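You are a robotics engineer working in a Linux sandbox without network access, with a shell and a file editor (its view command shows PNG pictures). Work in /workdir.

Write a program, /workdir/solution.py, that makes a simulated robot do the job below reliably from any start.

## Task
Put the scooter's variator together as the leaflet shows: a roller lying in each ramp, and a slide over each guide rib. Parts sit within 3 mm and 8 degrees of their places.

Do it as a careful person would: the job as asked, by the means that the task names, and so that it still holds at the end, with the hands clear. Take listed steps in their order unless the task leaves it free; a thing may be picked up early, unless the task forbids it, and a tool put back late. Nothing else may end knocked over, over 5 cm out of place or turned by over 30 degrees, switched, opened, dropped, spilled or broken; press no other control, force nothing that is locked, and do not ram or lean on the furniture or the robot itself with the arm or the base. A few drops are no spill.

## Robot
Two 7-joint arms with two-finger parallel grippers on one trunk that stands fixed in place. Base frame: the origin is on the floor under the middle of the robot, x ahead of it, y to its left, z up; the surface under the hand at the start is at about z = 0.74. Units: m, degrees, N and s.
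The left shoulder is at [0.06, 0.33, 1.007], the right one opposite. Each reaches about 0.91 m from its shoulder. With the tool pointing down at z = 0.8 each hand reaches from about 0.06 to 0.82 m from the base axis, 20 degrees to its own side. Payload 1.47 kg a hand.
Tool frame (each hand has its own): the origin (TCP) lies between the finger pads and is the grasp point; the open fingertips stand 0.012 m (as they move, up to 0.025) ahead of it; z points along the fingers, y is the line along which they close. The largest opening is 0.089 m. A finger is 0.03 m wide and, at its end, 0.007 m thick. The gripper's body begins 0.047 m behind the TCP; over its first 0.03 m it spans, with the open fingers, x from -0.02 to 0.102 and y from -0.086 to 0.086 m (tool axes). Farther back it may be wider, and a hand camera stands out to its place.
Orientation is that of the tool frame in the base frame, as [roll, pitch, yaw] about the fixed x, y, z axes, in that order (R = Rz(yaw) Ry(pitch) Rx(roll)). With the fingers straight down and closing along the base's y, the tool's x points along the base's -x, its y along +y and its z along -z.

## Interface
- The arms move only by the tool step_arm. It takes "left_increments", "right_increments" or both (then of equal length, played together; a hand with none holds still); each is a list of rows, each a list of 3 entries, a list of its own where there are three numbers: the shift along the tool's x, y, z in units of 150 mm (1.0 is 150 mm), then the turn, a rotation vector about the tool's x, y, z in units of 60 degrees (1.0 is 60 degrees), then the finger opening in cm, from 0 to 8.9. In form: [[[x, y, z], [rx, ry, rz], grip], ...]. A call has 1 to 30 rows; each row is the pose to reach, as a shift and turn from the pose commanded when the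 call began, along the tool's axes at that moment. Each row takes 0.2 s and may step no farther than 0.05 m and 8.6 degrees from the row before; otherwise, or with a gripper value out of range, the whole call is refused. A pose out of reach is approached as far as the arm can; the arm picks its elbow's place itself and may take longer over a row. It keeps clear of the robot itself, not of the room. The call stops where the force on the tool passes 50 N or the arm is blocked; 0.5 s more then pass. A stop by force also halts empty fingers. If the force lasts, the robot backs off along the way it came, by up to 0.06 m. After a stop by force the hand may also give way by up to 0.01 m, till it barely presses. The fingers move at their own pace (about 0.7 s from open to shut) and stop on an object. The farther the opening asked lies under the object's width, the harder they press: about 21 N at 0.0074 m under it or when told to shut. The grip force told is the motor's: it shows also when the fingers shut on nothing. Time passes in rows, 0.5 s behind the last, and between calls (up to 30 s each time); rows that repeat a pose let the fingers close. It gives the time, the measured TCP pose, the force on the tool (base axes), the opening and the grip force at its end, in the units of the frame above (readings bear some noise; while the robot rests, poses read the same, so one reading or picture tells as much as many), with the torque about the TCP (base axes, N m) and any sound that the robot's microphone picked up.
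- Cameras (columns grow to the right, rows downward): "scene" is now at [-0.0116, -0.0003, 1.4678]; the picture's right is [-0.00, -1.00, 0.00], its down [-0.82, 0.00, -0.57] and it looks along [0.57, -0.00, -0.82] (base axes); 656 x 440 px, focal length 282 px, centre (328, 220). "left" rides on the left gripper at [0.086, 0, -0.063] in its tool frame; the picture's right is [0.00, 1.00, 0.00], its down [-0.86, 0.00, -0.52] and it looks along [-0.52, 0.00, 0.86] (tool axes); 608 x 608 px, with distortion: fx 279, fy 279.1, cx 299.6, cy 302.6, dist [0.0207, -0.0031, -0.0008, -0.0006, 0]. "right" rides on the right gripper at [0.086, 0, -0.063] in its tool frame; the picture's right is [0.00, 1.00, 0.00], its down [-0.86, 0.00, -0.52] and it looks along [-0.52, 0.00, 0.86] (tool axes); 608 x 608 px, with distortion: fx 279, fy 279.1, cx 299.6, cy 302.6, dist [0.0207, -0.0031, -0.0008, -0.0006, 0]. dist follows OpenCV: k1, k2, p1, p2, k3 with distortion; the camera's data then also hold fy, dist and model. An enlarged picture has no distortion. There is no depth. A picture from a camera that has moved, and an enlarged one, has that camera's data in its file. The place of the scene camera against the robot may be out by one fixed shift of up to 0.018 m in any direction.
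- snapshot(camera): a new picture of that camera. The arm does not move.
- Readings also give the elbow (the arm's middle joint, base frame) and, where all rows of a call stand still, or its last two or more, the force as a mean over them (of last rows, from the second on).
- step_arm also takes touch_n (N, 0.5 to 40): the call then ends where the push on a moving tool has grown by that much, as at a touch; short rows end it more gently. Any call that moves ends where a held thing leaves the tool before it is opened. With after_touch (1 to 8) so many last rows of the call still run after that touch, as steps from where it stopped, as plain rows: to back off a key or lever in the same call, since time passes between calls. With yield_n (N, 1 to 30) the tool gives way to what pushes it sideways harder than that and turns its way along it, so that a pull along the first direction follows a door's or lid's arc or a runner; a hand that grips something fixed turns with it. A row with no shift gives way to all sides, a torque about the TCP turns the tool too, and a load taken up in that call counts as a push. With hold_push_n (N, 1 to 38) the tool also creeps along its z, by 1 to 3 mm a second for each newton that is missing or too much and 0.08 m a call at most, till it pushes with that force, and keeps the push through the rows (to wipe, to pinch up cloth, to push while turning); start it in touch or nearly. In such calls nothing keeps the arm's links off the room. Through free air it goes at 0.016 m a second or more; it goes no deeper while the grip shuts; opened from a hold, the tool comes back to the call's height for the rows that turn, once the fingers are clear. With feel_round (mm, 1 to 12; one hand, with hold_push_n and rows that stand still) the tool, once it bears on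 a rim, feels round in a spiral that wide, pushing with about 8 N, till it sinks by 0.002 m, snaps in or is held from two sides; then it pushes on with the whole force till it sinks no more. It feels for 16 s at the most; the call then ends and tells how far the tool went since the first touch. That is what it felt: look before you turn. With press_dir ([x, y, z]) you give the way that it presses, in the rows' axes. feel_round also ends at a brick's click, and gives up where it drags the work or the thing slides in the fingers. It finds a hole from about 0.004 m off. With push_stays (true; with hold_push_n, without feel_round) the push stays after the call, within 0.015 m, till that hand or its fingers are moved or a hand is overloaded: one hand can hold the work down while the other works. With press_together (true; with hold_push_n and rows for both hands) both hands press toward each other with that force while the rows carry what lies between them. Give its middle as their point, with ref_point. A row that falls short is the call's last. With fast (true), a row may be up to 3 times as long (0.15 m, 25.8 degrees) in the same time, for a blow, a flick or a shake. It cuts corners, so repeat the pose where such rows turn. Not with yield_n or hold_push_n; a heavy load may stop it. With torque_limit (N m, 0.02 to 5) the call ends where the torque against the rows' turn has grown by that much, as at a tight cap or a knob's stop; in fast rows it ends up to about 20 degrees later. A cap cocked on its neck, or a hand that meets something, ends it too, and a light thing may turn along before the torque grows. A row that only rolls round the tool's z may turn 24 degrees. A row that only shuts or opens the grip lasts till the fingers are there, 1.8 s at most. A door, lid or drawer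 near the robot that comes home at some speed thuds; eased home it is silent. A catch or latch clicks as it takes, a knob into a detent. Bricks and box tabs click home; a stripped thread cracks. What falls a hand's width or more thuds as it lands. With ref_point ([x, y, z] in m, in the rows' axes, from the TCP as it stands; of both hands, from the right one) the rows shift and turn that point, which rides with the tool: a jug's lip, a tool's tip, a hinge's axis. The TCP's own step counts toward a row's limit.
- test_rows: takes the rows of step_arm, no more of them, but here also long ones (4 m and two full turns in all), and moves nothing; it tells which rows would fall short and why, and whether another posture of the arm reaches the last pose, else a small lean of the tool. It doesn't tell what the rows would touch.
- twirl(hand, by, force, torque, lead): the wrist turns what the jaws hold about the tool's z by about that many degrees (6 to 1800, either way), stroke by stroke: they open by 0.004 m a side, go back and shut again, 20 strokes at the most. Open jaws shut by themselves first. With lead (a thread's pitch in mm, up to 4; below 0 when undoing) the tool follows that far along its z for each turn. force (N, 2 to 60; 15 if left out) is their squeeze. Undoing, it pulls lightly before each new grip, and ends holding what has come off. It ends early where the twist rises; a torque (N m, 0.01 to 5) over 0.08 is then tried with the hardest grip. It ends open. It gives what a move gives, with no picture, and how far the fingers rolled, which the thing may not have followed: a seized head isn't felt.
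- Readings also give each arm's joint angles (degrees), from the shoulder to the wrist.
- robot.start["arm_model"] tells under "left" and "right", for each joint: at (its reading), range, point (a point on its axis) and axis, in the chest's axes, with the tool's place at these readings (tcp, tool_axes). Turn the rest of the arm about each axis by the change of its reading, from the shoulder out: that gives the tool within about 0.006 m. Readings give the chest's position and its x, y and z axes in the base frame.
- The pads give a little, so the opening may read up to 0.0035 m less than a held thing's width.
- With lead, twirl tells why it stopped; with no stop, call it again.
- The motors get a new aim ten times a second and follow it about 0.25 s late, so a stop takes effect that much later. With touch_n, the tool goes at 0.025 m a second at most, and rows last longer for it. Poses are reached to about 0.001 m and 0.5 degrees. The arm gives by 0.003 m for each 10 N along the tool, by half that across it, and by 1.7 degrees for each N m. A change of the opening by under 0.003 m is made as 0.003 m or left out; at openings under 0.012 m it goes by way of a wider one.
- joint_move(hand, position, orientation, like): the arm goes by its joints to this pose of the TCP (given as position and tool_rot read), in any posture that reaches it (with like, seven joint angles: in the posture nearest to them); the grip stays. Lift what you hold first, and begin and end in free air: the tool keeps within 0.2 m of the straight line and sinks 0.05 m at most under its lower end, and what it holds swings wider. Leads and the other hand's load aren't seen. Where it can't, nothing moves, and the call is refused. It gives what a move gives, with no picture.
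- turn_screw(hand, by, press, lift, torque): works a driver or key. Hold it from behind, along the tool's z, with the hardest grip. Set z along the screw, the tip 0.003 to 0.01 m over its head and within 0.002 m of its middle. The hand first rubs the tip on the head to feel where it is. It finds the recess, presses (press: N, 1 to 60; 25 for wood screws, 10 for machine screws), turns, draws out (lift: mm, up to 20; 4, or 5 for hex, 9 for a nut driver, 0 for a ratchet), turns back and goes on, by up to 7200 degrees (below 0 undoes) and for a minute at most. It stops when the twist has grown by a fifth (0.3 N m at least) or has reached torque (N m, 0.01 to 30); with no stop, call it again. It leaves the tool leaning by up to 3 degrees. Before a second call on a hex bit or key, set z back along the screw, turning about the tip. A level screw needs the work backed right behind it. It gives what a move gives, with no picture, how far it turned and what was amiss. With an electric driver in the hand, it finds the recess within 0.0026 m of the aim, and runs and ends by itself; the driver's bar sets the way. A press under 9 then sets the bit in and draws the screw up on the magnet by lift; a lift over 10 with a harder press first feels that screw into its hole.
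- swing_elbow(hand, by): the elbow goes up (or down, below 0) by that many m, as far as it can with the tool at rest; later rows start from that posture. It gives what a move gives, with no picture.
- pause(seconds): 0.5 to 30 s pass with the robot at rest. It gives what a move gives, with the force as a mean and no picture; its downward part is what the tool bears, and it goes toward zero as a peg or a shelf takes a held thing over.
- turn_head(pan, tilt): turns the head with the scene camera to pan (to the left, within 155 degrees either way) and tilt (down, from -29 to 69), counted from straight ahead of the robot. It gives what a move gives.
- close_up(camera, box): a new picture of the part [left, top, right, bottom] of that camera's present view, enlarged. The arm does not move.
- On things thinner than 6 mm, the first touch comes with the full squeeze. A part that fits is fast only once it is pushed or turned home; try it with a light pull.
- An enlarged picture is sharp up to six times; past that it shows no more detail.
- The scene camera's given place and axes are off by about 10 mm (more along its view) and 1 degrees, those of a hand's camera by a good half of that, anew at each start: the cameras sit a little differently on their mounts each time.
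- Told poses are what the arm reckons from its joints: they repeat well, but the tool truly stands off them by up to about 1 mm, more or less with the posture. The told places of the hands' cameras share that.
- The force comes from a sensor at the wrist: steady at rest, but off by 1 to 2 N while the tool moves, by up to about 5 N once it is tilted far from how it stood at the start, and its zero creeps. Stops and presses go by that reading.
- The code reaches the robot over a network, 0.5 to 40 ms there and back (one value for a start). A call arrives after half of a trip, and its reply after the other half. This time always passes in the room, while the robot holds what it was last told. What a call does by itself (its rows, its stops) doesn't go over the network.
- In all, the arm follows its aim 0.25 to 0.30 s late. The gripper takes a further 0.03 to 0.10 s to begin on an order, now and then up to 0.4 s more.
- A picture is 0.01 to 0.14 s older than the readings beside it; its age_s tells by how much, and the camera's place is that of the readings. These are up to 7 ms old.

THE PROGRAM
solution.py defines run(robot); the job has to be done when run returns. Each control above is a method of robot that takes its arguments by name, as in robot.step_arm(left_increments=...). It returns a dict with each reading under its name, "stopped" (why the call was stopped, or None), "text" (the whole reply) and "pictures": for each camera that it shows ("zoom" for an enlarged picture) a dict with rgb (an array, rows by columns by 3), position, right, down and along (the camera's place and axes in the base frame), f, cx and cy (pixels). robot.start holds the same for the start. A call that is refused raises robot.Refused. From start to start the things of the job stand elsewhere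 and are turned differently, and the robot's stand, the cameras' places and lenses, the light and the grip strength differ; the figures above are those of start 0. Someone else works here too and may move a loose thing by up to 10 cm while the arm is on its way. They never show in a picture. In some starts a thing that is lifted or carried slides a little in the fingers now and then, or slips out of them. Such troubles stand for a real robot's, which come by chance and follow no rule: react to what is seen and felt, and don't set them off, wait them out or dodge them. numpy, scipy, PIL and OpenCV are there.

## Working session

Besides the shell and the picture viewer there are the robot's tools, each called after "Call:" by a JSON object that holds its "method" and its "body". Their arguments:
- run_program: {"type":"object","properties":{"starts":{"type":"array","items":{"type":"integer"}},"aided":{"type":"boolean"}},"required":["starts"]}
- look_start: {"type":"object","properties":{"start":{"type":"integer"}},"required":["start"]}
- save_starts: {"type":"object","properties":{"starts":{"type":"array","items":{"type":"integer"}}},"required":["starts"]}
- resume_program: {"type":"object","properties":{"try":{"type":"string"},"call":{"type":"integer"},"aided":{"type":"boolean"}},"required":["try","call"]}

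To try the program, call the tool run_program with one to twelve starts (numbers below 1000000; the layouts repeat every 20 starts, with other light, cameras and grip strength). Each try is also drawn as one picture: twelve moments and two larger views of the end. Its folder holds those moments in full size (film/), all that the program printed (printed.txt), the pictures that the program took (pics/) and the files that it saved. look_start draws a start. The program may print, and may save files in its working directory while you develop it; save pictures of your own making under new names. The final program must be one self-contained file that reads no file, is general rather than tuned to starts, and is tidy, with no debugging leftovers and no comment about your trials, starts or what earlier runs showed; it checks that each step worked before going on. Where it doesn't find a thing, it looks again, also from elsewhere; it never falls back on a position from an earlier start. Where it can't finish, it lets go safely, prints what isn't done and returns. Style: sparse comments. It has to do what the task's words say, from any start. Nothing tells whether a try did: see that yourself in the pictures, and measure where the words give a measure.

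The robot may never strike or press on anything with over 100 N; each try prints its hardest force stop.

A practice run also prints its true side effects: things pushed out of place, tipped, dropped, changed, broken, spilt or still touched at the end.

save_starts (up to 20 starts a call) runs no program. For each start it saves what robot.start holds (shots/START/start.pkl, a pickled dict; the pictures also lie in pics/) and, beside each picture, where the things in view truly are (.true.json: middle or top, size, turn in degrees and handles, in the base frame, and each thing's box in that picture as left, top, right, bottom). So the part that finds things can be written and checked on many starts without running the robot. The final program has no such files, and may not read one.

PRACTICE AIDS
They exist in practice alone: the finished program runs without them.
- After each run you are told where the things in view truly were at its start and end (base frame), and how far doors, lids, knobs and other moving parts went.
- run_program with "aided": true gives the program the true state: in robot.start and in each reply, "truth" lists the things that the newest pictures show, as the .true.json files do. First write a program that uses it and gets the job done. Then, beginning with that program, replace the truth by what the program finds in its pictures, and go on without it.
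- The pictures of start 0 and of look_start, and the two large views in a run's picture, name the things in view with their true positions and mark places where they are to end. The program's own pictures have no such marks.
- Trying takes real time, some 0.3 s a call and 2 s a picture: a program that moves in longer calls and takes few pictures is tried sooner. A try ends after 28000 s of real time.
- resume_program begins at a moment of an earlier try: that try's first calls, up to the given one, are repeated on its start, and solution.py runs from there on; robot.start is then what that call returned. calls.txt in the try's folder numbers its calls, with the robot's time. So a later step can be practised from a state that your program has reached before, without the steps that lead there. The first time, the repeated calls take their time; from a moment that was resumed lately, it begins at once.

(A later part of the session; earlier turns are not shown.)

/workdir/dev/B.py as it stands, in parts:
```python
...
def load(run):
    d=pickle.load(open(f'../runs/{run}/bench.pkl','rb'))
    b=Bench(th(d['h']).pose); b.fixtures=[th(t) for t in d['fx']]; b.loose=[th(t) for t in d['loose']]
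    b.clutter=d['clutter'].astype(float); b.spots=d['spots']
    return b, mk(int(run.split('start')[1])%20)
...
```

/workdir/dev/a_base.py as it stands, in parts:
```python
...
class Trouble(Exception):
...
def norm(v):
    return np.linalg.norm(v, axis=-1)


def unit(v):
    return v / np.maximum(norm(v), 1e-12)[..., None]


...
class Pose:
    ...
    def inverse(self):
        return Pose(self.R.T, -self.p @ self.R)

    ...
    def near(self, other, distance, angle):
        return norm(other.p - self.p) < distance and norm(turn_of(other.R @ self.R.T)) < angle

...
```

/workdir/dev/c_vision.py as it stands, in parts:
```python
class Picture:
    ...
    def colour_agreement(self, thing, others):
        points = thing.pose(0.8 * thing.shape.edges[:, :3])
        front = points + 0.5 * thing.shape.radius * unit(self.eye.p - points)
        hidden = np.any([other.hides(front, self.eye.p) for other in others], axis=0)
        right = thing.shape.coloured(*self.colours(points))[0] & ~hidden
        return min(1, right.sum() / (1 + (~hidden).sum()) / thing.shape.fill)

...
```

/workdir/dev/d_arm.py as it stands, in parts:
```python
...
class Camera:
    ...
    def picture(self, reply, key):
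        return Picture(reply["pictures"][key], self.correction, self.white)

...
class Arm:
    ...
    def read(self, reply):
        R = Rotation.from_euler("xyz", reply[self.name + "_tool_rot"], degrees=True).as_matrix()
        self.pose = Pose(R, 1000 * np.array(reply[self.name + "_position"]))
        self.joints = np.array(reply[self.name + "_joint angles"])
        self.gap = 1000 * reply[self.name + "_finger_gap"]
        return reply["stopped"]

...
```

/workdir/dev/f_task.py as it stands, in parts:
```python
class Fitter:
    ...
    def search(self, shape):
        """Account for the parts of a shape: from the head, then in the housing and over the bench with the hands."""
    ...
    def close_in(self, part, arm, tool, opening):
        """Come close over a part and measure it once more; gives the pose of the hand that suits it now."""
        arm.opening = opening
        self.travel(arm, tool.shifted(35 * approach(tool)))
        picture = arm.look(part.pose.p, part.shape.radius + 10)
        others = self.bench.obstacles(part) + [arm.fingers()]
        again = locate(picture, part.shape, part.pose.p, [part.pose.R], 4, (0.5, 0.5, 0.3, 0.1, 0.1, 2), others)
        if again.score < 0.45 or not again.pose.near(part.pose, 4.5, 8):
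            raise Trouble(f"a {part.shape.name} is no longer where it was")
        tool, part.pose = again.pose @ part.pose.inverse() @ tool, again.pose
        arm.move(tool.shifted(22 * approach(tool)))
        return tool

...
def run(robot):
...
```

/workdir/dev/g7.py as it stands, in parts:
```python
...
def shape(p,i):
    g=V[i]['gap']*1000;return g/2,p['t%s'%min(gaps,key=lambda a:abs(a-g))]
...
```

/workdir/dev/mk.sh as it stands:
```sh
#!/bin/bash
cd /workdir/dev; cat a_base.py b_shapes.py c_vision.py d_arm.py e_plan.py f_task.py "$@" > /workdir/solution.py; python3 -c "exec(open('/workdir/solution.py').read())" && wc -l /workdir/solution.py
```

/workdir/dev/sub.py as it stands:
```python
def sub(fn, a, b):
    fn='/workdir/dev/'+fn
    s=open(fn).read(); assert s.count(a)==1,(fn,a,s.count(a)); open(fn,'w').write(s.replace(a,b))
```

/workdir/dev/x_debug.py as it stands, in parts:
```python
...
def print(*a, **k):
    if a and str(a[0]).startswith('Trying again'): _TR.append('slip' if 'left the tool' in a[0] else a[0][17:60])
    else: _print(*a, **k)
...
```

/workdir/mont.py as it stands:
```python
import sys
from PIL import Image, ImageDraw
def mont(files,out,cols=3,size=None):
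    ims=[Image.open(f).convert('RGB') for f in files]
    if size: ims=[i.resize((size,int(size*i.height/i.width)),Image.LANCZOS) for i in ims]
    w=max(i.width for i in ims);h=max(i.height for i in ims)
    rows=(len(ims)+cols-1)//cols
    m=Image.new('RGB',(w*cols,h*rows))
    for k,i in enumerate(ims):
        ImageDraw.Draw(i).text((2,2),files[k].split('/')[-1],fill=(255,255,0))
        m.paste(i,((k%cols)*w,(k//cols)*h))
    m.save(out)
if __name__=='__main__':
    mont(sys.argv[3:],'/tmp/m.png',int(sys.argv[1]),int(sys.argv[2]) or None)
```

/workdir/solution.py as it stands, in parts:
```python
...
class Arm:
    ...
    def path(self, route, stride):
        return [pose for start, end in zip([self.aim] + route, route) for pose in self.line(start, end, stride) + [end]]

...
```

Call:
{"method": "run_program", "body": {"starts": [100,101,103,106,107,108,110,111,114,119]}}

```text
start 100: the program ran to its end; ended at 514 s after 268 calls; force stops 0; side effects: none; picture: runs/038_start100/film.png
truly, at the start (base frame, m): green roller middle [0.532, 0.06, 0.749], turned -6.0 degrees; green roller middle [0.669, 0.274, 0.749], turned -115.0 degrees; green roller middle [0.585, 0.173, 0.758], turned 47.0 degrees; green roller middle [0.619, 0.124, 0.758], turned 41.0 degrees; green roller middle [0.581, 0.018, 0.757], turned -161.0 degrees; green roller middle [0.351, 0.247, 0.749], turned 28.0 degrees; steel sleeve middle [0.336, -0.249, 0.759], turned 44.0 degrees; ramp plate middle [0.613, -0.153, 0.757], turned 24.0 degrees; white slide middle [0.42, -0.067, 0.748], turned 49.0 degrees; white slide middle [0.431, 0.034, 0.748], turned -103.0 degrees; white slide middle [0.504, -0.203, 0.757], turned -155.0 degrees; slide board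 middle [0.498, -0.236, 0.748], turned -84.0 degrees; roller board middle [0.52, 0.168, 0.746], turned -89.0 degrees; orange plug middle [0.529, -0.418, 0.746], turned -90.0 degrees; orange lead middle [0.419, -0.442, 0.742]; orange plug middle [0.529, -0.466, 0.746], turned -90.0 degrees
truly, at the end (base frame, m): green roller middle [0.524, -0.013, 0.779], turned -59.0 degrees; green roller middle [0.55, -0.057, 0.779], turned -60.0 degrees; green roller middle [0.55, -0.012, 0.779], turned 60.0 degrees; green roller middle [0.563, -0.035, 0.779], turned 3.0 degrees; green roller middle [0.524, -0.057, 0.779], turned -120.0 degrees; green roller middle [0.511, -0.035, 0.779], turned 0.0 degrees; steel sleeve middle [0.537, -0.035, 0.769], turned 70.0 degrees; ramp plate middle [0.537, -0.035, 0.795], turned 30.0 degrees; white slide middle [0.502, -0.015, 0.794], turned 150.0 degrees; white slide middle [0.571, -0.015, 0.794], turned 29.0 degrees; white slide middle [0.537, -0.075, 0.794], turned -88.0 degrees; perished brown damper middle [0.417, 0.505, 0.753], turned -20.0 degrees; yellow lead middle [0.419, -0.558, 0.742]; dust cover middle [0.537, 0.705, 0.867], turned -90.0 degrees; sprocket carrier middle [0.537, 0.705, 0.836], turned -90.0 degrees; orange lead middle [0.419, -0.442, 0.742]

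start 101: the program ran to its end; ended at 496 s after 257 calls; force stops 0; side effects: none; picture: runs/038_start101/film.png
truly, at the start (base frame, m): green roller middle [0.39, -0.037, 0.749], turned 157.0 degrees; green roller middle [0.411, 0.327, 0.749], turned 2.0 degrees; green roller middle [0.614, 0.205, 0.749], turned 19.0 degrees; green roller middle [0.342, 0.121, 0.758], turned 54.0 degrees; green roller middle [0.318, -0.042, 0.749], turned 100.0 degrees; green roller middle [0.297, 0.209, 0.749], turned 153.0 degrees; steel sleeve middle [0.351, 0.006, 0.759], turned -140.0 degrees; ramp plate middle [0.539, -0.265, 0.764], turned 163.0 degrees; white slide middle [0.275, -0.228, 0.748], turned -15.0 degrees; white slide middle [0.341, 0.057, 0.748], turned -52.0 degrees; white slide middle [0.479, -0.142, 0.748], turned 166.0 degrees; slide board middle [0.447, -0.272, 0.748], turned -79.0 degrees; roller board middle [0.437, 0.165, 0.746], turned -90.0 degrees; orange plug middle [0.479, -0.418, 0.746], turned -90.0 degrees; orange lead middle [0.369, -0.442, 0.742]; leaflet middle [0.708, -0.076, 0.873], turned -90.0 degrees
truly, at the end (base frame, m): green roller middle [0.5, -0.057, 0.779], turned 121.0 degrees; green roller middle [0.5, -0.013, 0.779], turned 60.0 degrees; green roller middle [0.513, -0.035, 0.779], turned 0.0 degrees; green roller middle [0.462, -0.035, 0.779], turned 3.0 degrees; green roller middle [0.474, -0.057, 0.779], turned 60.0 degrees; green roller middle [0.474, -0.012, 0.779], turned 121.0 degrees; steel sleeve middle [0.487, -0.035, 0.769], turned -123.0 degrees; ramp plate middle [0.487, -0.034, 0.795], turned 150.0 degrees; white slide middle [0.453, -0.015, 0.794], turned 150.0 degrees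; white slide middle [0.522, -0.014, 0.794], turned 30.0 degrees; white slide middle [0.487, -0.074, 0.794], turned -90.0 degrees; dust cover middle [0.487, 0.705, 0.867], turned -90.0 degrees; perished brown damper middle [0.367, 0.505, 0.753], turned -20.0 degrees; yellow lead middle [0.369, -0.558, 0.742]; sprocket carrier middle [0.487, 0.705, 0.836], turned -90.0 degrees; orange lead middle [0.369, -0.442, 0.742]

start 103: the program ran to its end; ended at 652 s after 326 calls; force stops 0; side effects: none; picture: runs/038_start103/film.png
truly, at the start (base frame, m): green roller middle [0.343, 0.005, 0.749], turned 124.0 degrees; green roller middle [0.5, -0.015, 0.757], turned 131.0 degrees; green roller middle [0.414, -0.011, 0.749], turned -158.0 degrees; green roller middle [0.326, 0.15, 0.749], turned -155.0 degrees; green roller middle [0.604, 0.136, 0.747], turned -69.0 degrees; green roller middle [0.654, -0.283, 0.749], turned -123.0 degrees; steel sleeve middle [0.564, 0.012, 0.759], turned -57.0 degrees; ramp plate middle [0.465, -0.408, 0.752], turned 34.0 degrees; white slide middle [0.339, -0.067, 0.748], turned -6.0 degrees; white slide middle [0.331, -0.106, 0.748], turned 44.0 degrees; white slide middle [0.433, -0.063, 0.748], turned 157.0 degrees; slide board middle [0.487, -0.285, 0.748], turned -90.0 degrees; roller board middle [0.492, 0.141, 0.746], turned -90.0 degrees; perished brown damper middle [0.417, 0.455, 0.753], turned -20.0 degrees; yellow scrap tray middle [0.577, 0.405, 0.757], turned -90.0 degrees; orange plug middle [0.529, -0.468, 0.746], turned -90.0 degrees
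truly, at the end (base frame, m): green roller middle [0.524, -0.063, 0.779], turned 121.0 degrees; green roller middle [0.563, -0.085, 0.779], turned 179.0 degrees; green roller middle [0.55, -0.063, 0.779], turned -120.0 degrees; green roller middle [0.512, -0.084, 0.779], turned -180.0 degrees; green roller middle [0.524, -0.107, 0.779], turned -120.0 degrees; green roller middle [0.55, -0.107, 0.779], turned 121.0 degrees; steel sleeve middle [0.537, -0.085, 0.769], turned -72.0 degrees; ramp plate middle [0.537, -0.084, 0.795], turned 30.0 degrees; white slide middle [0.537, -0.124, 0.794], turned -90.0 degrees; white slide middle [0.503, -0.065, 0.794], turned 150.0 degrees; white slide middle [0.572, -0.064, 0.794], turned 30.0 degrees; dust cover middle [0.537, 0.655, 0.867], turned -90.0 degrees; yellow lead middle [0.419, -0.608, 0.742]; sprocket carrier middle [0.537, 0.655, 0.836], turned -90.0 degrees; perished brown damper middle [0.417, 0.455, 0.753], turned -20.0 degrees; orange lead middle [0.419, -0.492, 0.742]
Trying again, as the left arm was stopped: stopped in row 8 (left hand): the held thing left the tool; the commanded pose is now the measured one.
Trying again, as the right arm was stopped: stopped in row 9 (right hand): the held thing left the tool; the commanded pose is now the measured one.

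start 106: the program ran to its end; ended at 564 s after 295 calls; force stops 0; side effects: none; picture: runs/038_start106/film.png
truly, at the start (base frame, m): green roller middle [0.762, 0.294, 0.749], turned 74.0 degrees; green roller middle [0.498, 0.254, 0.758], turned 100.0 degrees; green roller middle [0.487, 0.036, 0.749], turned 11.0 degrees; green roller middle [0.506, -0.025, 0.749], turned -102.0 degrees; green roller middle [0.698, 0.303, 0.749], turned 139.0 degrees; green roller middle [0.604, 0.007, 0.757], turned -76.0 degrees; steel sleeve middle [0.459, -0.19, 0.752], turned -87.0 degrees; ramp plate middle [0.694, -0.013, 0.759], turned -17.0 degrees; white slide middle [0.56, -0.3, 0.748], turned -95.0 degrees; white slide middle [0.57, 0.059, 0.756], turned 120.0 degrees; white slide middle [0.529, 0.02, 0.748], turned -145.0 degrees; roller board middle [0.554, 0.279, 0.746], turned -78.0 degrees; slide board middle [0.607, -0.147, 0.748], turned -86.0 degrees; orange lead middle [0.519, -0.342, 0.742]
truly, at the end (base frame, m): green roller middle [0.662, 0.065, 0.779], turned -1.0 degrees; green roller middle [0.624, 0.088, 0.779], turned 120.0 degrees; green roller middle [0.611, 0.065, 0.779], turned 2.0 degrees; green roller middle [0.624, 0.043, 0.779], turned -121.0 degrees; green roller middle [0.65, 0.088, 0.779], turned 60.0 degrees; green roller middle [0.65, 0.043, 0.779], turned -60.0 degrees; steel sleeve middle [0.637, 0.065, 0.769], turned -89.0 degrees; ramp plate middle [0.637, 0.066, 0.795], turned 30.0 degrees; white slide middle [0.672, 0.085, 0.794], turned 30.0 degrees; white slide middle [0.637, 0.026, 0.794], turned -90.0 degrees; white slide middle [0.603, 0.085, 0.794], turned 150.0 degrees; perished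 brown damper middle [0.517, 0.605, 0.753], turned -20.0 degrees; yellow lead middle [0.519, -0.458, 0.742]

start 107: the program ran to its end; ended at 508 s after 270 calls; force stops 0; side effects: none; picture: runs/038_start107/film.png
truly, at the start (base frame, m): green roller middle [0.388, 0.028, 0.749], turned 114.0 degrees; green roller middle [0.426, 0.086, 0.749], turned -8.0 degrees; green roller middle [0.626, 0.219, 0.749], turned -55.0 degrees; green roller middle [0.459, 0.229, 0.758], turned 16.0 degrees; green roller middle [0.622, -0.001, 0.749], turned -89.0 degrees; green roller middle [0.513, 0.09, 0.757], turned -93.0 degrees; steel sleeve middle [0.33, -0.013, 0.759], turned -176.0 degrees; ramp plate middle [0.548, -0.164, 0.761], turned -120.0 degrees; white slide middle [0.429, -0.041, 0.748], turned 37.0 degrees; white slide middle [0.462, -0.137, 0.757], turned 1.0 degrees; white slide middle [0.346, 0.044, 0.748], turned 67.0 degrees; slide board middle [0.503, -0.211, 0.748], turned -91.0 degrees; roller board middle [0.498, 0.235, 0.746], turned -90.0 degrees; orange plug middle [0.529, -0.368, 0.746], turned -90.0 degrees; orange lead middle [0.419, -0.392, 0.742]; orange plug middle [0.529, -0.416, 0.746], turned -90.0 degrees
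truly, at the end (base frame, m): green roller middle [0.524, 0.037, 0.779], turned 119.0 degrees; green roller middle [0.512, 0.016, 0.779], turned 0.0 degrees; green roller middle [0.55, -0.007, 0.779], turned -59.0 degrees; green roller middle [0.55, 0.038, 0.779], turned 62.0 degrees; green roller middle [0.563, 0.015, 0.779], turned 179.0 degrees; green roller middle [0.524, -0.007, 0.779], turned -119.0 degrees; steel sleeve middle [0.537, 0.015, 0.769], turned 165.0 degrees; ramp plate middle [0.537, 0.015, 0.795], turned -90.0 degrees; white slide middle [0.502, 0.035, 0.794], turned 150.0 degrees; white slide middle [0.537, -0.025, 0.794], turned -90.0 degrees; white slide middle [0.572, 0.035, 0.794], turned 30.0 degrees; perished brown damper middle [0.417, 0.555, 0.753], turned -20.0 degrees; yellow lead middle [0.419, -0.508, 0.742]; dust cover middle [0.537, 0.755, 0.867], turned -90.0 degrees; orange lead middle [0.419, -0.392, 0.742]; sprocket carrier middle [0.537, 0.755, 0.836], turned -90.0 degrees

start 108: the program ran to its end; ended at 572 s after 304 calls; force stops 0; side effects: none; picture: runs/038_start108/film.png
truly, at the start (base frame, m): green roller middle [0.412, 0.1, 0.749], turned -16.0 degrees; green roller middle [0.637, 0.266, 0.749], turned 47.0 degrees; green roller middle [0.431, 0.002, 0.749], turned 17.0 degrees; green roller middle [0.755, -0.068, 0.749], turned -14.0 degrees; green roller middle [0.592, 0.246, 0.749], turned -16.0 degrees; green roller middle [0.742, 0.021, 0.749], turned 58.0 degrees; steel sleeve middle [0.748, -0.249, 0.759], turned 47.0 degrees; ramp plate middle [0.525, -0.424, 0.749], turned -178.0 degrees; white slide middle [0.605, -0.14, 0.756], turned 53.0 degrees; white slide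 middle [0.445, -0.067, 0.748], turned 28.0 degrees; white slide middle [0.566, -0.205, 0.757], turned 137.0 degrees; roller board middle [0.587, 0.115, 0.746], turned -90.0 degrees; slide board middle [0.587, -0.285, 0.748], turned -90.0 degrees; perished brown damper middle [0.517, 0.455, 0.753], turned -20.0 degrees; yellow scrap tray middle [0.677, 0.405, 0.757], turned -90.0 degrees
truly, at the end (base frame, m): green roller middle [0.625, -0.062, 0.779], turned -59.0 degrees; green roller middle [0.624, -0.107, 0.779], turned 59.0 degrees; green roller middle [0.612, -0.084, 0.779], turned 0.0 degrees; green roller middle [0.65, -0.107, 0.779], turned -60.0 degrees; green roller middle [0.65, -0.063, 0.779], turned -122.0 degrees; green roller middle [0.663, -0.085, 0.779], turned 0.0 degrees; steel sleeve middle [0.637, -0.085, 0.769], turned 74.0 degrees; ramp plate middle [0.637, -0.085, 0.795], turned -90.0 degrees; white slide middle [0.637, -0.125, 0.794], turned -90.0 degrees; white slide middle [0.672, -0.064, 0.794], turned 31.0 degrees; white slide middle [0.603, -0.065, 0.794], turned 150.0 degrees; yellow lead middle [0.519, -0.608, 0.742]; orange lead middle [0.519, -0.492, 0.742]; perished brown damper middle [0.517, 0.455, 0.753], turned -20.0 degrees; dust cover middle [0.637, 0.655, 0.867], turned -90.0 degrees; sprocket carrier middle [0.637, 0.655, 0.836], turned -90.0 degrees
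Trying again, as the fingers missed a roller.
Trying again, as the right arm was stopped: stopped in row 11 (right hand): the held thing left the tool; the commanded pose is now the measured one.

start 110: the program ran to its end; ended at 541 s after 275 calls; force stops 0; side effects: none; picture: runs/038_start110/film.png
truly, at the start (base frame, m): green roller middle [0.439, 0.235, 0.758], turned 158.0 degrees; green roller middle [0.492, 0.086, 0.749], turned 100.0 degrees; green roller middle [0.37, -0.025, 0.749], turned -52.0 degrees; green roller middle [0.551, 0.079, 0.749], turned 163.0 degrees; green roller middle [0.431, 0.091, 0.749], turned 156.0 degrees; green roller middle [0.436, -0.077, 0.757], turned 99.0 degrees; steel sleeve middle [0.332, -0.106, 0.759], turned -150.0 degrees; ramp plate middle [0.443, -0.158, 0.756], turned -80.0 degrees; white slide middle [0.343, -0.363, 0.748], turned 178.0 degrees; white slide middle [0.527, -0.177, 0.757], turned -50.0 degrees; white slide middle [0.444, -0.342, 0.748], turned 173.0 degrees; slide board middle [0.425, -0.232, 0.748], turned -91.0 degrees; orange plug middle [0.479, -0.418, 0.746], turned -90.0 degrees; roller board middle [0.404, 0.197, 0.746], turned -91.0 degrees; orange lead middle [0.369, -0.442, 0.742]; orange plug middle [0.479, -0.466, 0.746], turned -90.0 degrees
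truly, at the end (base frame, m): green roller middle [0.499, -0.012, 0.779], turned -121.0 degrees; green roller middle [0.513, -0.035, 0.779], turned 0.0 degrees; green roller middle [0.461, -0.034, 0.779], turned 0.0 degrees; green roller middle [0.5, -0.057, 0.779], turned 121.0 degrees; green roller middle [0.474, -0.013, 0.779], turned 121.0 degrees; green roller middle [0.474, -0.057, 0.779], turned 61.0 degrees; steel sleeve middle [0.487, -0.035, 0.769], turned -164.0 degrees; ramp plate middle [0.487, -0.035, 0.795], turned -90.0 degrees; white slide middle [0.487, -0.074, 0.794], turned -90.0 degrees; white slide middle [0.522, -0.015, 0.794], turned 29.0 degrees; white slide middle [0.453, -0.015, 0.794], turned 150.0 degrees; dust cover middle [0.487, 0.705, 0.867], turned -90.0 degrees; perished brown damper middle [0.367, 0.505, 0.753], turned -20.0 degrees; yellow lead middle [0.369, -0.558, 0.742]; sprocket carrier middle [0.487, 0.705, 0.836], turned -90.0 degrees; orange lead middle [0.369, -0.442, 0.742]

start 111: the program ran to its end; ended at 515 s after 269 calls; force stops 0; side effects: none; picture: runs/038_start111/film.png
truly, at the start (base frame, m): green roller middle [0.671, 0.151, 0.749], turned 92.0 degrees; green roller middle [0.567, 0.373, 0.749], turned -43.0 degrees; green roller middle [0.47, 0.091, 0.749], turned 71.0 degrees; green roller middle [0.457, 0.024, 0.749], turned 83.0 degrees; green roller middle [0.435, 0.086, 0.749], turned 95.0 degrees; green roller middle [0.377, -0.077, 0.749], turned 5.0 degrees; steel sleeve middle [0.475, -0.079, 0.759], turned 122.0 degrees; ramp plate middle [0.573, -0.196, 0.763], turned -11.0 degrees; white slide middle [0.389, -0.277, 0.748], turned 157.0 degrees; white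 slide middle [0.527, -0.278, 0.757], turned -20.0 degrees; white slide middle [0.385, -0.159, 0.748], turned -171.0 degrees; slide board middle [0.55, -0.204, 0.748], turned -92.0 degrees; orange lead middle [0.469, -0.392, 0.742]; roller board middle [0.537, 0.215, 0.746], turned -90.0 degrees; orange plug middle [0.579, -0.368, 0.746], turned -90.0 degrees; orange plug middle [0.579, -0.416, 0.746], turned -90.0 degrees
truly, at the end (base frame, m): green roller middle [0.6, 0.037, 0.779], turned 62.0 degrees; green roller middle [0.613, 0.015, 0.779], turned 0.0 degrees; green roller middle [0.561, 0.015, 0.779], turned 0.0 degrees; green roller middle [0.575, -0.007, 0.779], turned 60.0 degrees; green roller middle [0.574, 0.037, 0.779], turned 117.0 degrees; green roller middle [0.6, -0.006, 0.779], turned -59.0 degrees; steel sleeve middle [0.587, 0.015, 0.769], turned 119.0 degrees; ramp plate middle [0.587, 0.015, 0.795], turned 30.0 degrees; white slide middle [0.552, 0.035, 0.794], turned 150.0 degrees; white slide middle [0.621, 0.035, 0.794], turned 30.0 degrees; white slide middle [0.587, -0.025, 0.794], turned -90.0 degrees; perished brown damper middle [0.467, 0.555, 0.753], turned -20.0 degrees; yellow lead middle [0.469, -0.508, 0.742]; orange lead middle [0.469, -0.392, 0.742]; dust cover middle [0.587, 0.755, 0.867], turned -90.0 degrees; sprocket carrier middle [0.587, 0.755, 0.836], turned -90.0 degrees
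Trying again, as a roller is no longer where it was.

start 114: the program ran to its end; ended at 792 s after 392 calls; force stops 0; side effects: none; picture: runs/038_start114/film.png
truly, at the start (base frame, m): green roller middle [0.604, 0.15, 0.757], turned 17.0 degrees; green roller middle [0.337, 0.332, 0.749], turned -163.0 degrees; green roller middle [0.368, 0.421, 0.749], turned 100.0 degrees; green roller middle [0.386, 0.057, 0.749], turned 18.0 degrees; green roller middle [0.609, 0.091, 0.757], turned -128.0 degrees; green roller middle [0.584, 0.376, 0.758], turned -151.0 degrees; steel sleeve middle [0.316, -0.09, 0.752], turned 92.0 degrees; ramp plate middle [0.592, -0.004, 0.758], turned -59.0 degrees; white slide middle [0.404, 0.099, 0.748], turned -179.0 degrees; white slide middle [0.492, -0.195, 0.748], turned -69.0 degrees; white slide middle [0.646, -0.093, 0.748], turned -130.0 degrees; roller board middle [0.516, 0.316, 0.746], turned -92.0 degrees; slide board middle [0.471, -0.082, 0.748], turned -88.0 degrees; orange lead middle [0.419, -0.292, 0.742]; orange plug middle [0.529, -0.268, 0.746], turned -90.0 degrees
truly, at the end (base frame, m): green roller middle [0.55, 0.093, 0.779], turned 122.0 degrees; green roller middle [0.511, 0.115, 0.779], turned -180.0 degrees; green roller middle [0.525, 0.137, 0.779], turned 120.0 degrees; green roller middle [0.524, 0.093, 0.779], turned 60.0 degrees; green roller middle [0.562, 0.115, 0.779], turned -2.0 degrees; green roller middle [0.55, 0.138, 0.779], turned -120.0 degrees; steel sleeve middle [0.537, 0.115, 0.769], turned -57.0 degrees; ramp plate middle [0.537, 0.115, 0.795], turned -90.0 degrees; white slide middle [0.502, 0.135, 0.794], turned 150.0 degrees; white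 slide middle [0.537, 0.075, 0.794], turned -89.0 degrees; white slide middle [0.572, 0.135, 0.794], turned 30.0 degrees; perished brown damper middle [0.417, 0.655, 0.753], turned -20.0 degrees; yellow lead middle [0.419, -0.408, 0.742]; white plug middle [0.529, -0.5, 0.746], turned -90.0 degrees; yellow plug middle [0.529, -0.432, 0.746], turned -90.0 degrees; yellow scrap tray middle [0.577, 0.605, 0.757], turned -90.0 degrees
Trying again, as a sleeve is no longer where it was.
Trying again, as a sleeve is no longer where it was.
Trying again, as a sleeve is no longer where it was.
Trying again, as a sleeve is no longer where it was.

start 119: the program ran to its end; ended at 588 s after 300 calls; force stops 0; side effects: none; picture: runs/038_start119/film.png
truly, at the start (base frame, m): green roller middle [0.49, 0.257, 0.749], turned -180.0 degrees; green roller middle [0.484, 0.173, 0.758], turned -26.0 degrees; green roller middle [0.447, 0.315, 0.749], turned -52.0 degrees; green roller middle [0.312, 0.039, 0.749], turned -121.0 degrees; green roller middle [0.379, 0.272, 0.749], turned -43.0 degrees; green roller middle [0.28, -0.116, 0.749], turned -112.0 degrees; steel sleeve middle [0.399, -0.354, 0.759], turned -66.0 degrees; ramp plate middle [0.366, -0.05, 0.747], turned 67.0 degrees; white slide middle [0.394, -0.126, 0.746], turned -176.0 degrees; white slide middle [0.572, -0.016, 0.748], turned -140.0 degrees; white slide middle [0.396, -0.247, 0.757], turned 171.0 degrees; slide board middle [0.454, -0.227, 0.748], turned -86.0 degrees; roller board middle [0.447, 0.148, 0.746], turned -91.0 degrees; orange plug middle [0.479, -0.418, 0.746], turned -90.0 degrees; orange lead middle [0.369, -0.442, 0.742]; leaflet middle [0.712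, -0.021, 0.873], turned -89.0 degrees
truly, at the end (base frame, m): green roller middle [0.5, -0.057, 0.779], turned 121.0 degrees; green roller middle [0.5, -0.012, 0.779], turned 59.0 degrees; green roller middle [0.512, -0.035, 0.779], turned -180.0 degrees; green roller middle [0.474, -0.012, 0.779], turned -60.0 degrees; green roller middle [0.461, -0.035, 0.779], turned 179.0 degrees; green roller middle [0.474, -0.057, 0.779], turned -122.0 degrees; ramp plate middle [0.487, -0.035, 0.795], turned 30.0 degrees; white slide middle [0.522, -0.015, 0.794], turned 30.0 degrees; white slide middle [0.452, -0.015, 0.794], turned 150.0 degrees; white slide middle [0.487, -0.075, 0.794], turned -89.0 degrees; dust cover middle [0.487, 0.705, 0.867], turned -90.0 degrees; perished brown damper middle [0.367, 0.505, 0.753], turned -20.0 degrees; yellow lead middle [0.369, -0.558, 0.742]; sprocket carrier middle [0.487, 0.705, 0.836], turned -90.0 degrees; orange lead middle [0.369, -0.442, 0.742]; yellow plug middle [0.479, -0.582, 0.746], turned -90.0 degrees
```

```bash
cd /workdir; cp solution.py dev/final_038.py; mkdir -p dev/old3; cp dev/[a-f]_*.py dev/old3/
cat > pre2.py <<'E'
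import sys,glob,os,cv2,numpy as np
# last picture with six green blobs in the housing
for r in sys.argv[1:]:
    best=None
    for f in sorted(glob.glob(f'runs/{r}/pics/*zoom.png'),key=lambda f:int(os.path.basename(f).split('_')[0])):
        im=cv2.imread(f).astype(float)+3
        if im.shape[0]!=im.shape[1]: continue
        g=np.log(im[...,1]/175)-.62*np.log(im[...,2]/190)-.38*np.log(im[...,0]/155)
        n,_,st,_=cv2.connectedComponentsWithStats(cv2.morphologyEx((g>.36).astype('u1'),cv2.MORPH_OPEN,np.ones((7,7))))
        if (st[1:,4]>1500).sum()>=6: best=f
    print(best)
E
ls runs/037_start94/f0[4-6]*.jpg | tr '\n' ' '; python3 mont.py 3 400 $(python3 pre2.py 038_start119) runs/037_start94/f041_exam.jpg runs/037_start94/f043_*.jpg runs/037_start94/f05[0-3]_*.jpg runs/037_start94/f06[0-6]_exam.jpg; sed -n 1,70p runs/037_start94/log.txt | grep -i "sleeve\|close_i" | cut -c1-150
```

```text
runs/037_start94/f041_exam.jpg runs/037_start94/f043_exam.jpg runs/037_start94/f046_exam.jpg runs/037_start94/f053_clos.jpg runs/037_start94/f067_exam.jpg runs/037_start94/f069_exam.jpg    Sleeve [314.6 -87.4 751. ] up[0.0, 1.0, -0.0] yaw99 s0.60
   Sleeve [641.7 -99.5 756.5] up[0.0, 0.94, 0.35] yaw-121 s0.53
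[41 c47]     examine Sleeve [317.3 -91.  747.2] up[0.01, 1.0, 0.1] yaw93 s0.73 c1.0 d [ 2.7 -3.6 -3.8] 
[43 c48]     examine Sleeve [317.  -90.8 746.5] up[-0.03, 1.0, -0.09] yaw-88 s0.61 c1.0 d [-0.3  0.3 -0.7] 
[44 c55] scan Roller [604. 150. 755.] 0.95; Roller [587. 377. 756.] 0.87; Plate [591.  -4. 754.] 0.85; Slide [ 490. -195.  748.] 0.85; Slide [645. -93
[46 c55]     examine Sleeve [315.8 -91.1 751.9] up[0.0, 1.0, -0.02] yaw92 s0.78 c1.0 d [ 0.  -2.7 -0.8] 
[46 c56]   plan take a sleeve cost10.6 0.9s left [343.1 -90.2 767.6] yaw2 tilt60 roll0 w24 open36.0 clr4.6
[53 c57]     close_i s0.41 c1.0 d [-0.2 -1.   0. ] [ 0.  -0.   0.2]
[53 c57] TROUBLE a sleeve is no longer where it was
   Sleeve [314.6 -87.8 751. ] up[0.0, 1.0, 0.0] yaw99 s0.59
   Sleeve [641.7 -99.3 756.5] up[0.0, 0.94, 0.34] yaw-122 s0.56
[67 c83]     examine Sleeve [315.9 -91.1 751.4] up[0.0, 1.0, -0.01] yaw92 s0.77 c1.0 d [ 1.2 -3.3  0.3] 
[69 c83]     examine Sleeve [316.  -90.9 751.6] up[0.0, 1.0, -0.01] yaw92 s0.76 c1.0 d [0.1 0.2 0.2] 
[69 c84]   plan take a sleeve cost10.9 0.9s right [336.8 -90.2 769.7] yaw-178 tilt-30 roll-0 w24 open36.0 clr3.3
[71 c84]     close_i s0.72 c1.0 d [ 0.9  0.3 -0.4] [-0.   0.   0.2]
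[76 c85]   plan put a sleeve down cost7.7 0.0s [523.6 101.7 807.3] yaw-135 tilt61 roll-0 seatTrue clr2.5Traceback (most recent call last):
  File "/workdir/mont.py", line 14, in <module>
    mont(sys.argv[3:],'/tmp/m.png',int(sys.argv[1]),int(sys.argv[2]) or None)
    ~~~~^^^^^^^^^^^^^^^^^^^^^^^^^^^^^^^^^^^^^^^^^^^^^^^^^^^^^^^^^^^^^^^^^^^^^
  File "/workdir/mont.py", line 4, in mont
    ims=[Image.open(f).convert('RGB') for f in files]
         ~~~~~~~~~~^^^
    fp = builtins.open(filename, "rb")
FileNotFoundError: [Errno 2] No such file or directory: 'runs/037_start94/f06[0-6]_exam.jpg'
```

View /tmp/m.png

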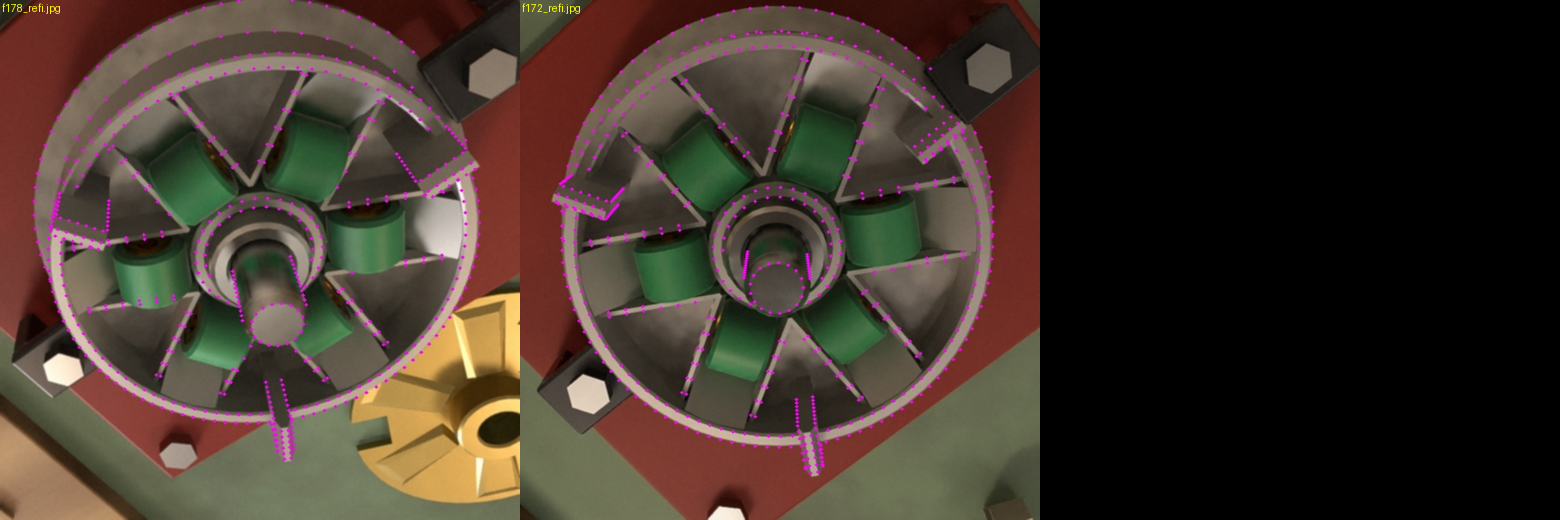

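```bash
cd /workdir; python3 - <<'E'
import glob,os,subprocess,json
fs=sorted(glob.glob('runs/038_start114/pics/*zoom.png'),key=lambda f:int(os.path.basename(f).split('_')[0]))
h=[f for f in fs if json.load(open(f[:-3]+'json'))['position'][2]<1.2][6:18]
p=subprocess.run('python3 pre2.py 038_start119',shell=True,capture_output=True,text=True).stdout.split()
subprocess.run(['python3','mont.py','4','380']+p+['runs/037_start94/'+x for x in ('f041_exam.jpg','f053_clos.jpg')]+['runs/037_start46/f041_clos.jpg']+h)
E
```

```text
(no output)
```

View /tmp/m.png

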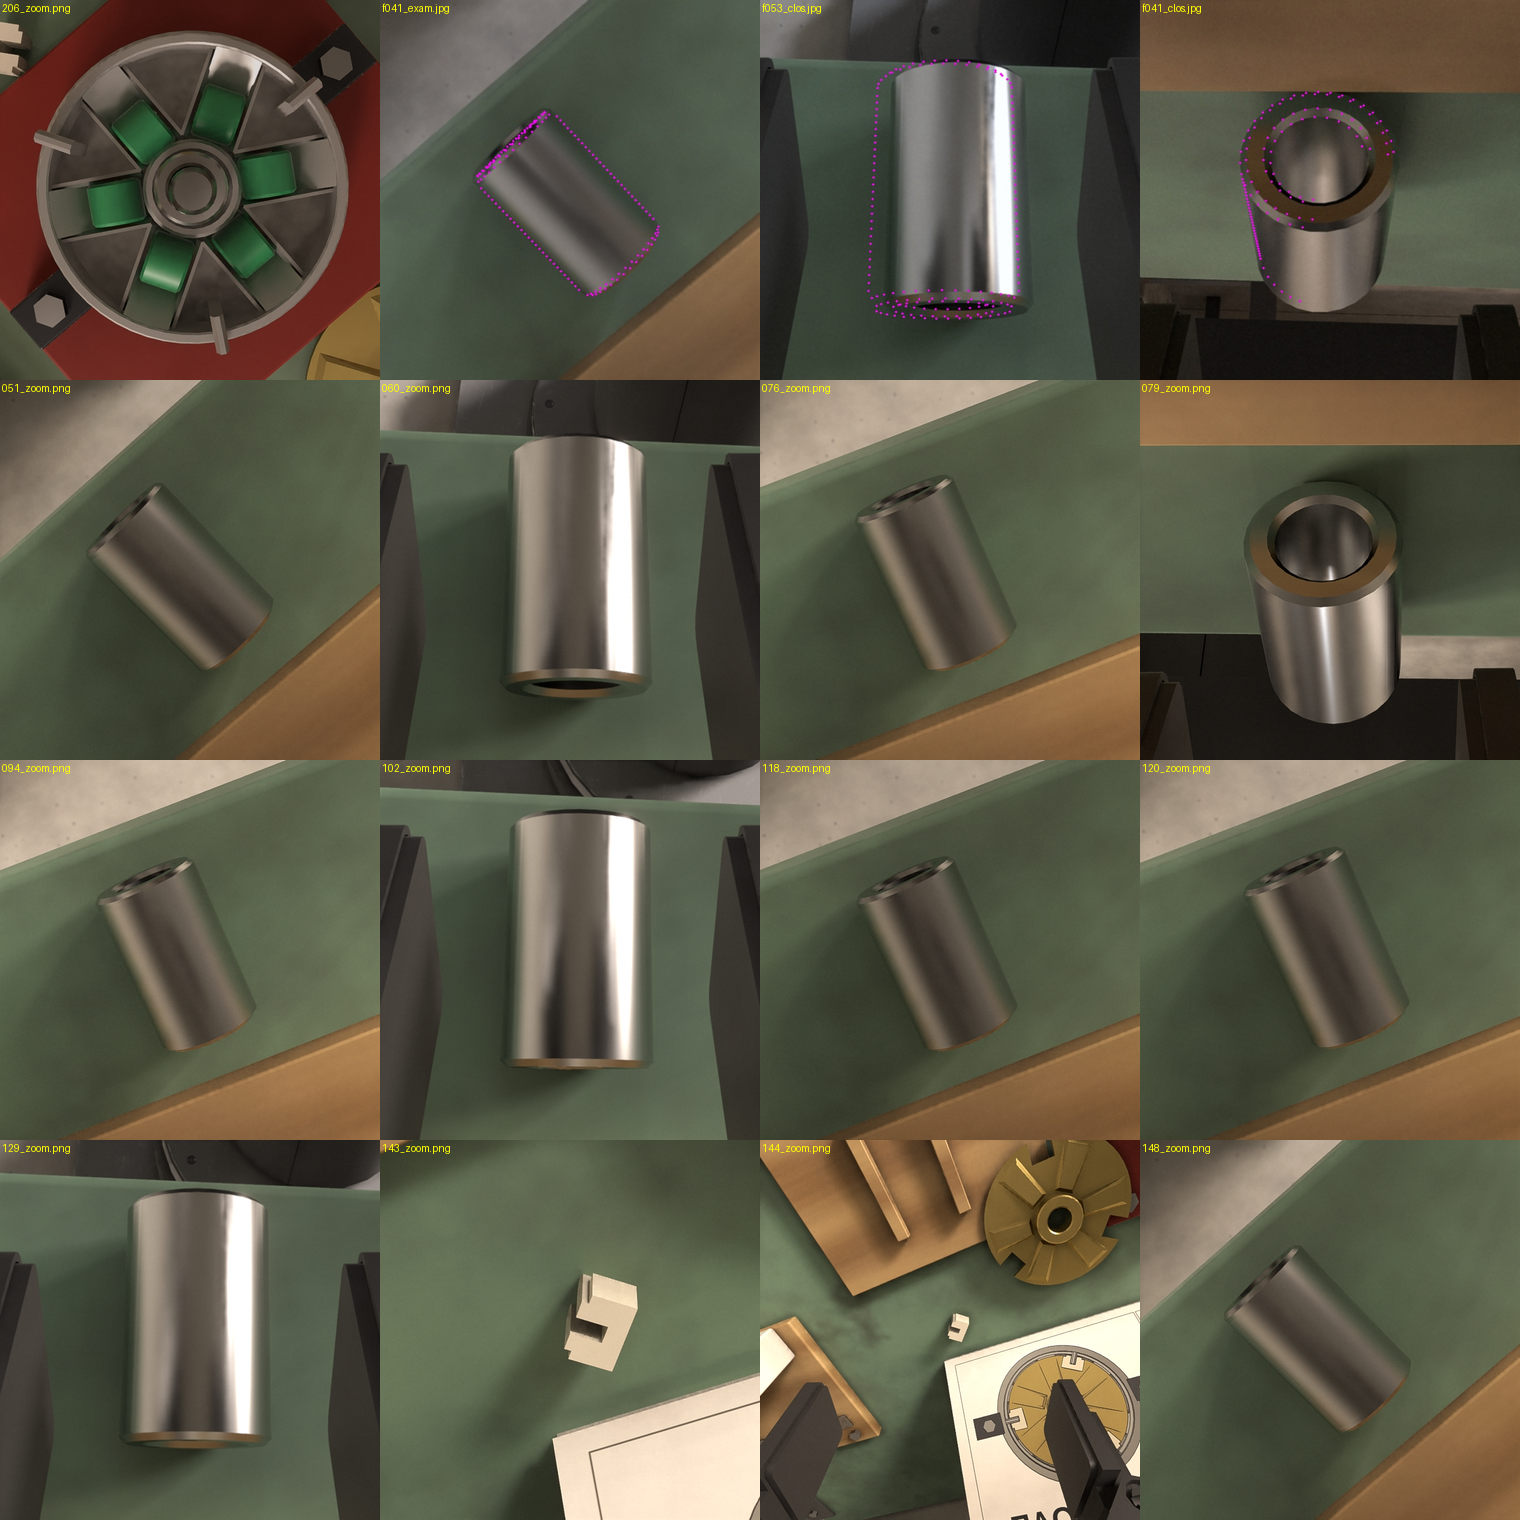

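```bash
cd /workdir; python3 - <<'E'
import glob,re
for r in sorted(glob.glob('runs/02[56]_*')+glob.glob('runs/03[012467]_*')):
    L=open(r+'/log.txt').read().splitlines()
    for i,l in enumerate(L):
        if 'plan take' in l: take=' '.join(l.split()[5:6]+[w for w in l.split() if w.startswith('tilt')])
        if 'examine' in l: ex=re.sub(' +',' ',re.search(r'\w+ (\[.*?\])',l[10:])[1])
        if 'close_i' in l:
            s=float(re.search(r' s(\d\.\d+)',l)[1]); bad='TROUBLE' in L[i+1]
            if bad or s<.55:
                kind=take.split()[0].capitalize().replace('Ramp','Plate')
                nx=[re.sub(' +',' ',re.search(r'\w+ (\[.*?\])',x[10:])[1]) for x in L[i:] if 'examine '+kind in x][:1]
                print(r[5:],take,re.sub(' +',' ',l.split('close_i')[1].split('] [')[0]),'BAD '+ex+'->'+str(nx) if bad else '')
E
grep -n "class Sleeve" -A22 dev/b_shapes.py; grep -n "def hides" -A22 dev/b_shapes.py
```

```text
025_start26 sleeve tilt60  s0.51 c1.0 d [ 1.5 -2.9 0.  
025_start28 ramp tilt0  s0.51 c1.0 d [0.1 0.2 0.  
025_start32 roller tilt0  s0.00 c0.0 d [0. 0. 0. BAD [268.9 114.5 747.7]->['[294. 176.7 748.3]']
025_start32 ramp tilt0  s0.54 c1.0 d [0.2 0.3 0.2 
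025_start38 sleeve tilt43  s0.49 c1.0 d [-1.3 0.4 0.2 
025_start38 roller tilt0  s0.00 c0.0 d [0. 0. 0. BAD [450.7 91.9 748.2]->['[473.9 25.8 748.2]']
025_start39 slide tilt-30  s0.22 c0.0 d [ 1. -8.7 0.1 BAD [ 394.6 -125.7 745.7]->['[349.9 -83.7 745.6]']
026_start20 roller tilt-15  s0.00 c0.7 d [0. 0. 0. BAD [581.4 17.6 757.4]->['[668.8 273.2 748.2]']
026_start27 sleeve tilt0  s0.00 c0.0 d [0. 0. 0. BAD [330.3 -13. 758.3]->['[364.2 -88.2 758.1]']
026_start34 sleeve tilt60  s0.45 c1.0 d [-0.4 0.9 0.  BAD [315.5 -88.9 751.1]->['[315.7 -89.9 749.8]']
026_start34 ramp tilt0  s0.53 c1.0 d [ 0. -0.6 -0.1 
026_start34 ramp tilt0  s0.49 c1.0 d [ 0.3 -0.2 0.1 
026_start37 roller tilt0  s0.00 c0.0 d [0. 0. 0. BAD [261.3 21.8 747. ]->['[271. 131.7 748.3]']
026_start49 roller tilt0  s0.00 c0.0 d [0. 0. 0. BAD [656.3 315.9 747.1]->['[626.2 375.6 748.1]']
030_start46 sleeve tilt-30  s0.75 c1.0 d [-5.4 1.5 0.4 BAD [ 460.1 -191.2 749.4]->['[ 461.1 -190.6 748.4]']
030_start47 roller tilt-0  s0.00 c0.0 d [0. 0. 0. BAD [625.9 218.8 747.9]->['[654.9 269.1 747.7]']
030_start59 roller tilt-0  s0.01 c0.0 d [-0.4 0.6 -0.  BAD [484.5 172.4 757.5]->['[378.7 271.9 748.8]']
031_start41 roller tilt-15  s0.02 c0.0 d [-0. -0.1 -0.  BAD [295.4 209.9 747.4]->['[290.7 128.1 748.1]']
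031_start52 ramp tilt0  s0.50 c1.0 d [-0.1 -0.1 0.2 
031_start54 sleeve tilt60  s0.54 c1.0 d [-1. -2.6 -0.  
032_start60 roller tilt15  s0.00 c0.0 d [0. 0. 0. BAD [350.4 247.2 747.3]->['[434.4 266.8 747.1]']
032_start61 roller tilt-15  s0.00 c0.0 d [0. 0. 0. BAD [296.3 210.6 747.2]->['[300. 274.1 747.5]']
032_start66 roller tilt0  s0.03 c0.0 d [-0.3 0.7 0.  BAD [505.5 -25.7 748. ]->['[497.5 253.5 757.2]']
032_start68 ramp tilt-0  s0.53 c1.0 d [-0. 0.3 -0.  
032_start74 sleeve tilt60  s0.43 c1.0 d [-2.2 -2.4 0.1 BAD [317.5 -90.2 750.8]->['[317.4 -90. 751. ]']
032_start74 ramp tilt0  s0.54 c1.0 d [ 0.2 -0. 0.  
034_start71 sleeve tilt0  s0.18 c0.0 d [2.3 0.4 0.1 BAD [476.3 -79.4 758.6]->['[449.5 -25.5 758.4]']
034_start72 ramp tilt0  s0.52 c1.0 d [-0. 0.1 0.  
034_start89 roller tilt-0  s0.00 c0.0 d [0. 0. 0. BAD [437.4 406.4 756.1]->['[415.6 372.5 757.1]']
034_start95 roller tilt-0  s0.06 c0.0 d [ 2.3 -0.7 -0.1 BAD [419.2 97. 757.5]->['[374.5 178.2 757.9]']
034_start98 sleeve tilt43  s0.51 c1.0 d [-0.5 0.1 0.4 
036_start46 sleeve tilt-30  s0.70 c1.0 d [-6.8 1.5 0.2 BAD [ 460.2 -191.5 749.1]->['[ 461.5 -191. 747.7]']
036_start88 sleeve tilt0  s0.00 c0.0 d [0. 0. 0. BAD [ 748. -249.4 757. ]->['[ 736.6 -330.6 756.6]']
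037_start102 roller tilt-0  s0.00 c0.0 d [0. 0. 0. BAD [475.5 103.3 748.1]->['[381.3 132.6 747.7]']
037_start46 sleeve tilt-30  s0.68 c1.0 d [-6.8 1.6 0.2 BAD [ 460.2 -191.7 748.9]->['[ 461.2 -190.7 748.3]']
037_start46 roller tilt0  s0.24 c0.0 d [-1. -0.2 -0.  BAD [497.1 253.3 757.1]->['[486.1 35.5 748. ]']
037_start92 ramp tilt0  s0.51 c1.0 d [0.3 0. 0.2 
037_start94 sleeve tilt60  s0.41 c1.0 d [-0.2 -1. 0.  BAD [315.8 -91.1 751.9]->['[315.9 -91.1 751.4]']
177:class Sleeve(Shape):
178-    name = "sleeve"
179-    fill = 0.1
180-    barrels = [(12, -17, 17)]
181-    turns = [np.eye(3)] + spun([EX * 90], 10, 180) + spun([EX * 22], 45) + spun([EX * 45, EX * 70], 20)
182-    grips, bite = round_grips(24, -18, 18, True), 8
183-    symmetries = ROUND
184-    rests = [(EZ, 0), (-EZ, 0)] + [(up, 1) for up in AROUND]
185-    seats = [Pose(None, (0, 0, 29.2))]
186-    lowest_tip, hover, leeway = 44, 97, 32
187-
188-    def __init__(self):
189-        super().__init__(*[circle(r, side * z, 2) for side in (1, -1) for r, z in ((12, 18), (7.3, 18), (11, 19), (8.3, 19))])
190-
191-    def coloured(self, light, green, blue):
192-        return (light > 0.3) & (abs(green) < 0.06) & (blue > -0.12)
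193-
194-    def distance(self, x, y, z):
195-        wall, end = between(np.hypot(x, y), 7.3, 12), abs(z) - 19
196-        return np.maximum(inside(wall, end), 0.7 * (wall + end + 1))
197-
198-
199-class Roller(Shape):
315:    def hides(self, points, eye, margin=-0.06):
316-        rays = unit(eye - points)
317-        hidden = np.zeros(len(points), bool)
318-        depth = np.full(len(points), 0.4)
319-        live = np.flatnonzero(norm(np.cross(self.pose.p - points, rays)) < self.shape.radius + 2)
320-        limit = ((self.pose.p - points) * rays).sum(1) + self.shape.radius
321-        while len(live):
322-            gap = self.distance(points[live] + depth[live, None] * rays[live])
323-            hidden[live] = gap < margin
324-            depth[live] += np.maximum(gap, 0.5 + 0.05 * depth[live])
325-            live = live[~hidden[live] & (depth[live] < limit[live])]
326-        return hidden
327-
328-    def edges_from(self, eye, others=()):
329-        edges = placed(self.shape.edges_from(self.pose.local(eye)), self.pose)
330-        edges = edges[norm(np.cross(edges[:, 3:], unit(eye - edges[:, :3]))) > 0.25]
331-        edges = edges[~self.hides(edges[:, :3], eye)]
332-        for other in others:
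333-            edges = edges[~other.hides(edges[:, :3], eye)]
334-        return edges
```

```bash
cd /workdir/dev; cat > ed4.py <<'E'
from sub import sub
sub('f_task.py','''        if again.score < 0.45 or not again.pose.near(part.pose, 4.5, 8):
            raise Trouble(f"a {part.shape.name} is no longer where it was")
        tool, part.pose = again.pose @ part.pose.inverse() @ tool, again.pose
''','''        across_sight = norm(np.cross(again.pose.p - part.pose.p, unit(part.pose.p - picture.eye.p)))
        if again.score > 0.55 and again.pose.near(part.pose, 4.5, 8):
            tool, part.pose = again.pose @ part.pose.inverse() @ tool, again.pose
        elif again.score * picture.colour_agreement(again, others) < 0.33 or across_sight > 4:
            raise Trouble(f"a {part.shape.name} is no longer where it was")
''')
E
python3 ed4.py; ./mk.sh x_debug.py
```

```text
1906 /workdir/solution.py
```

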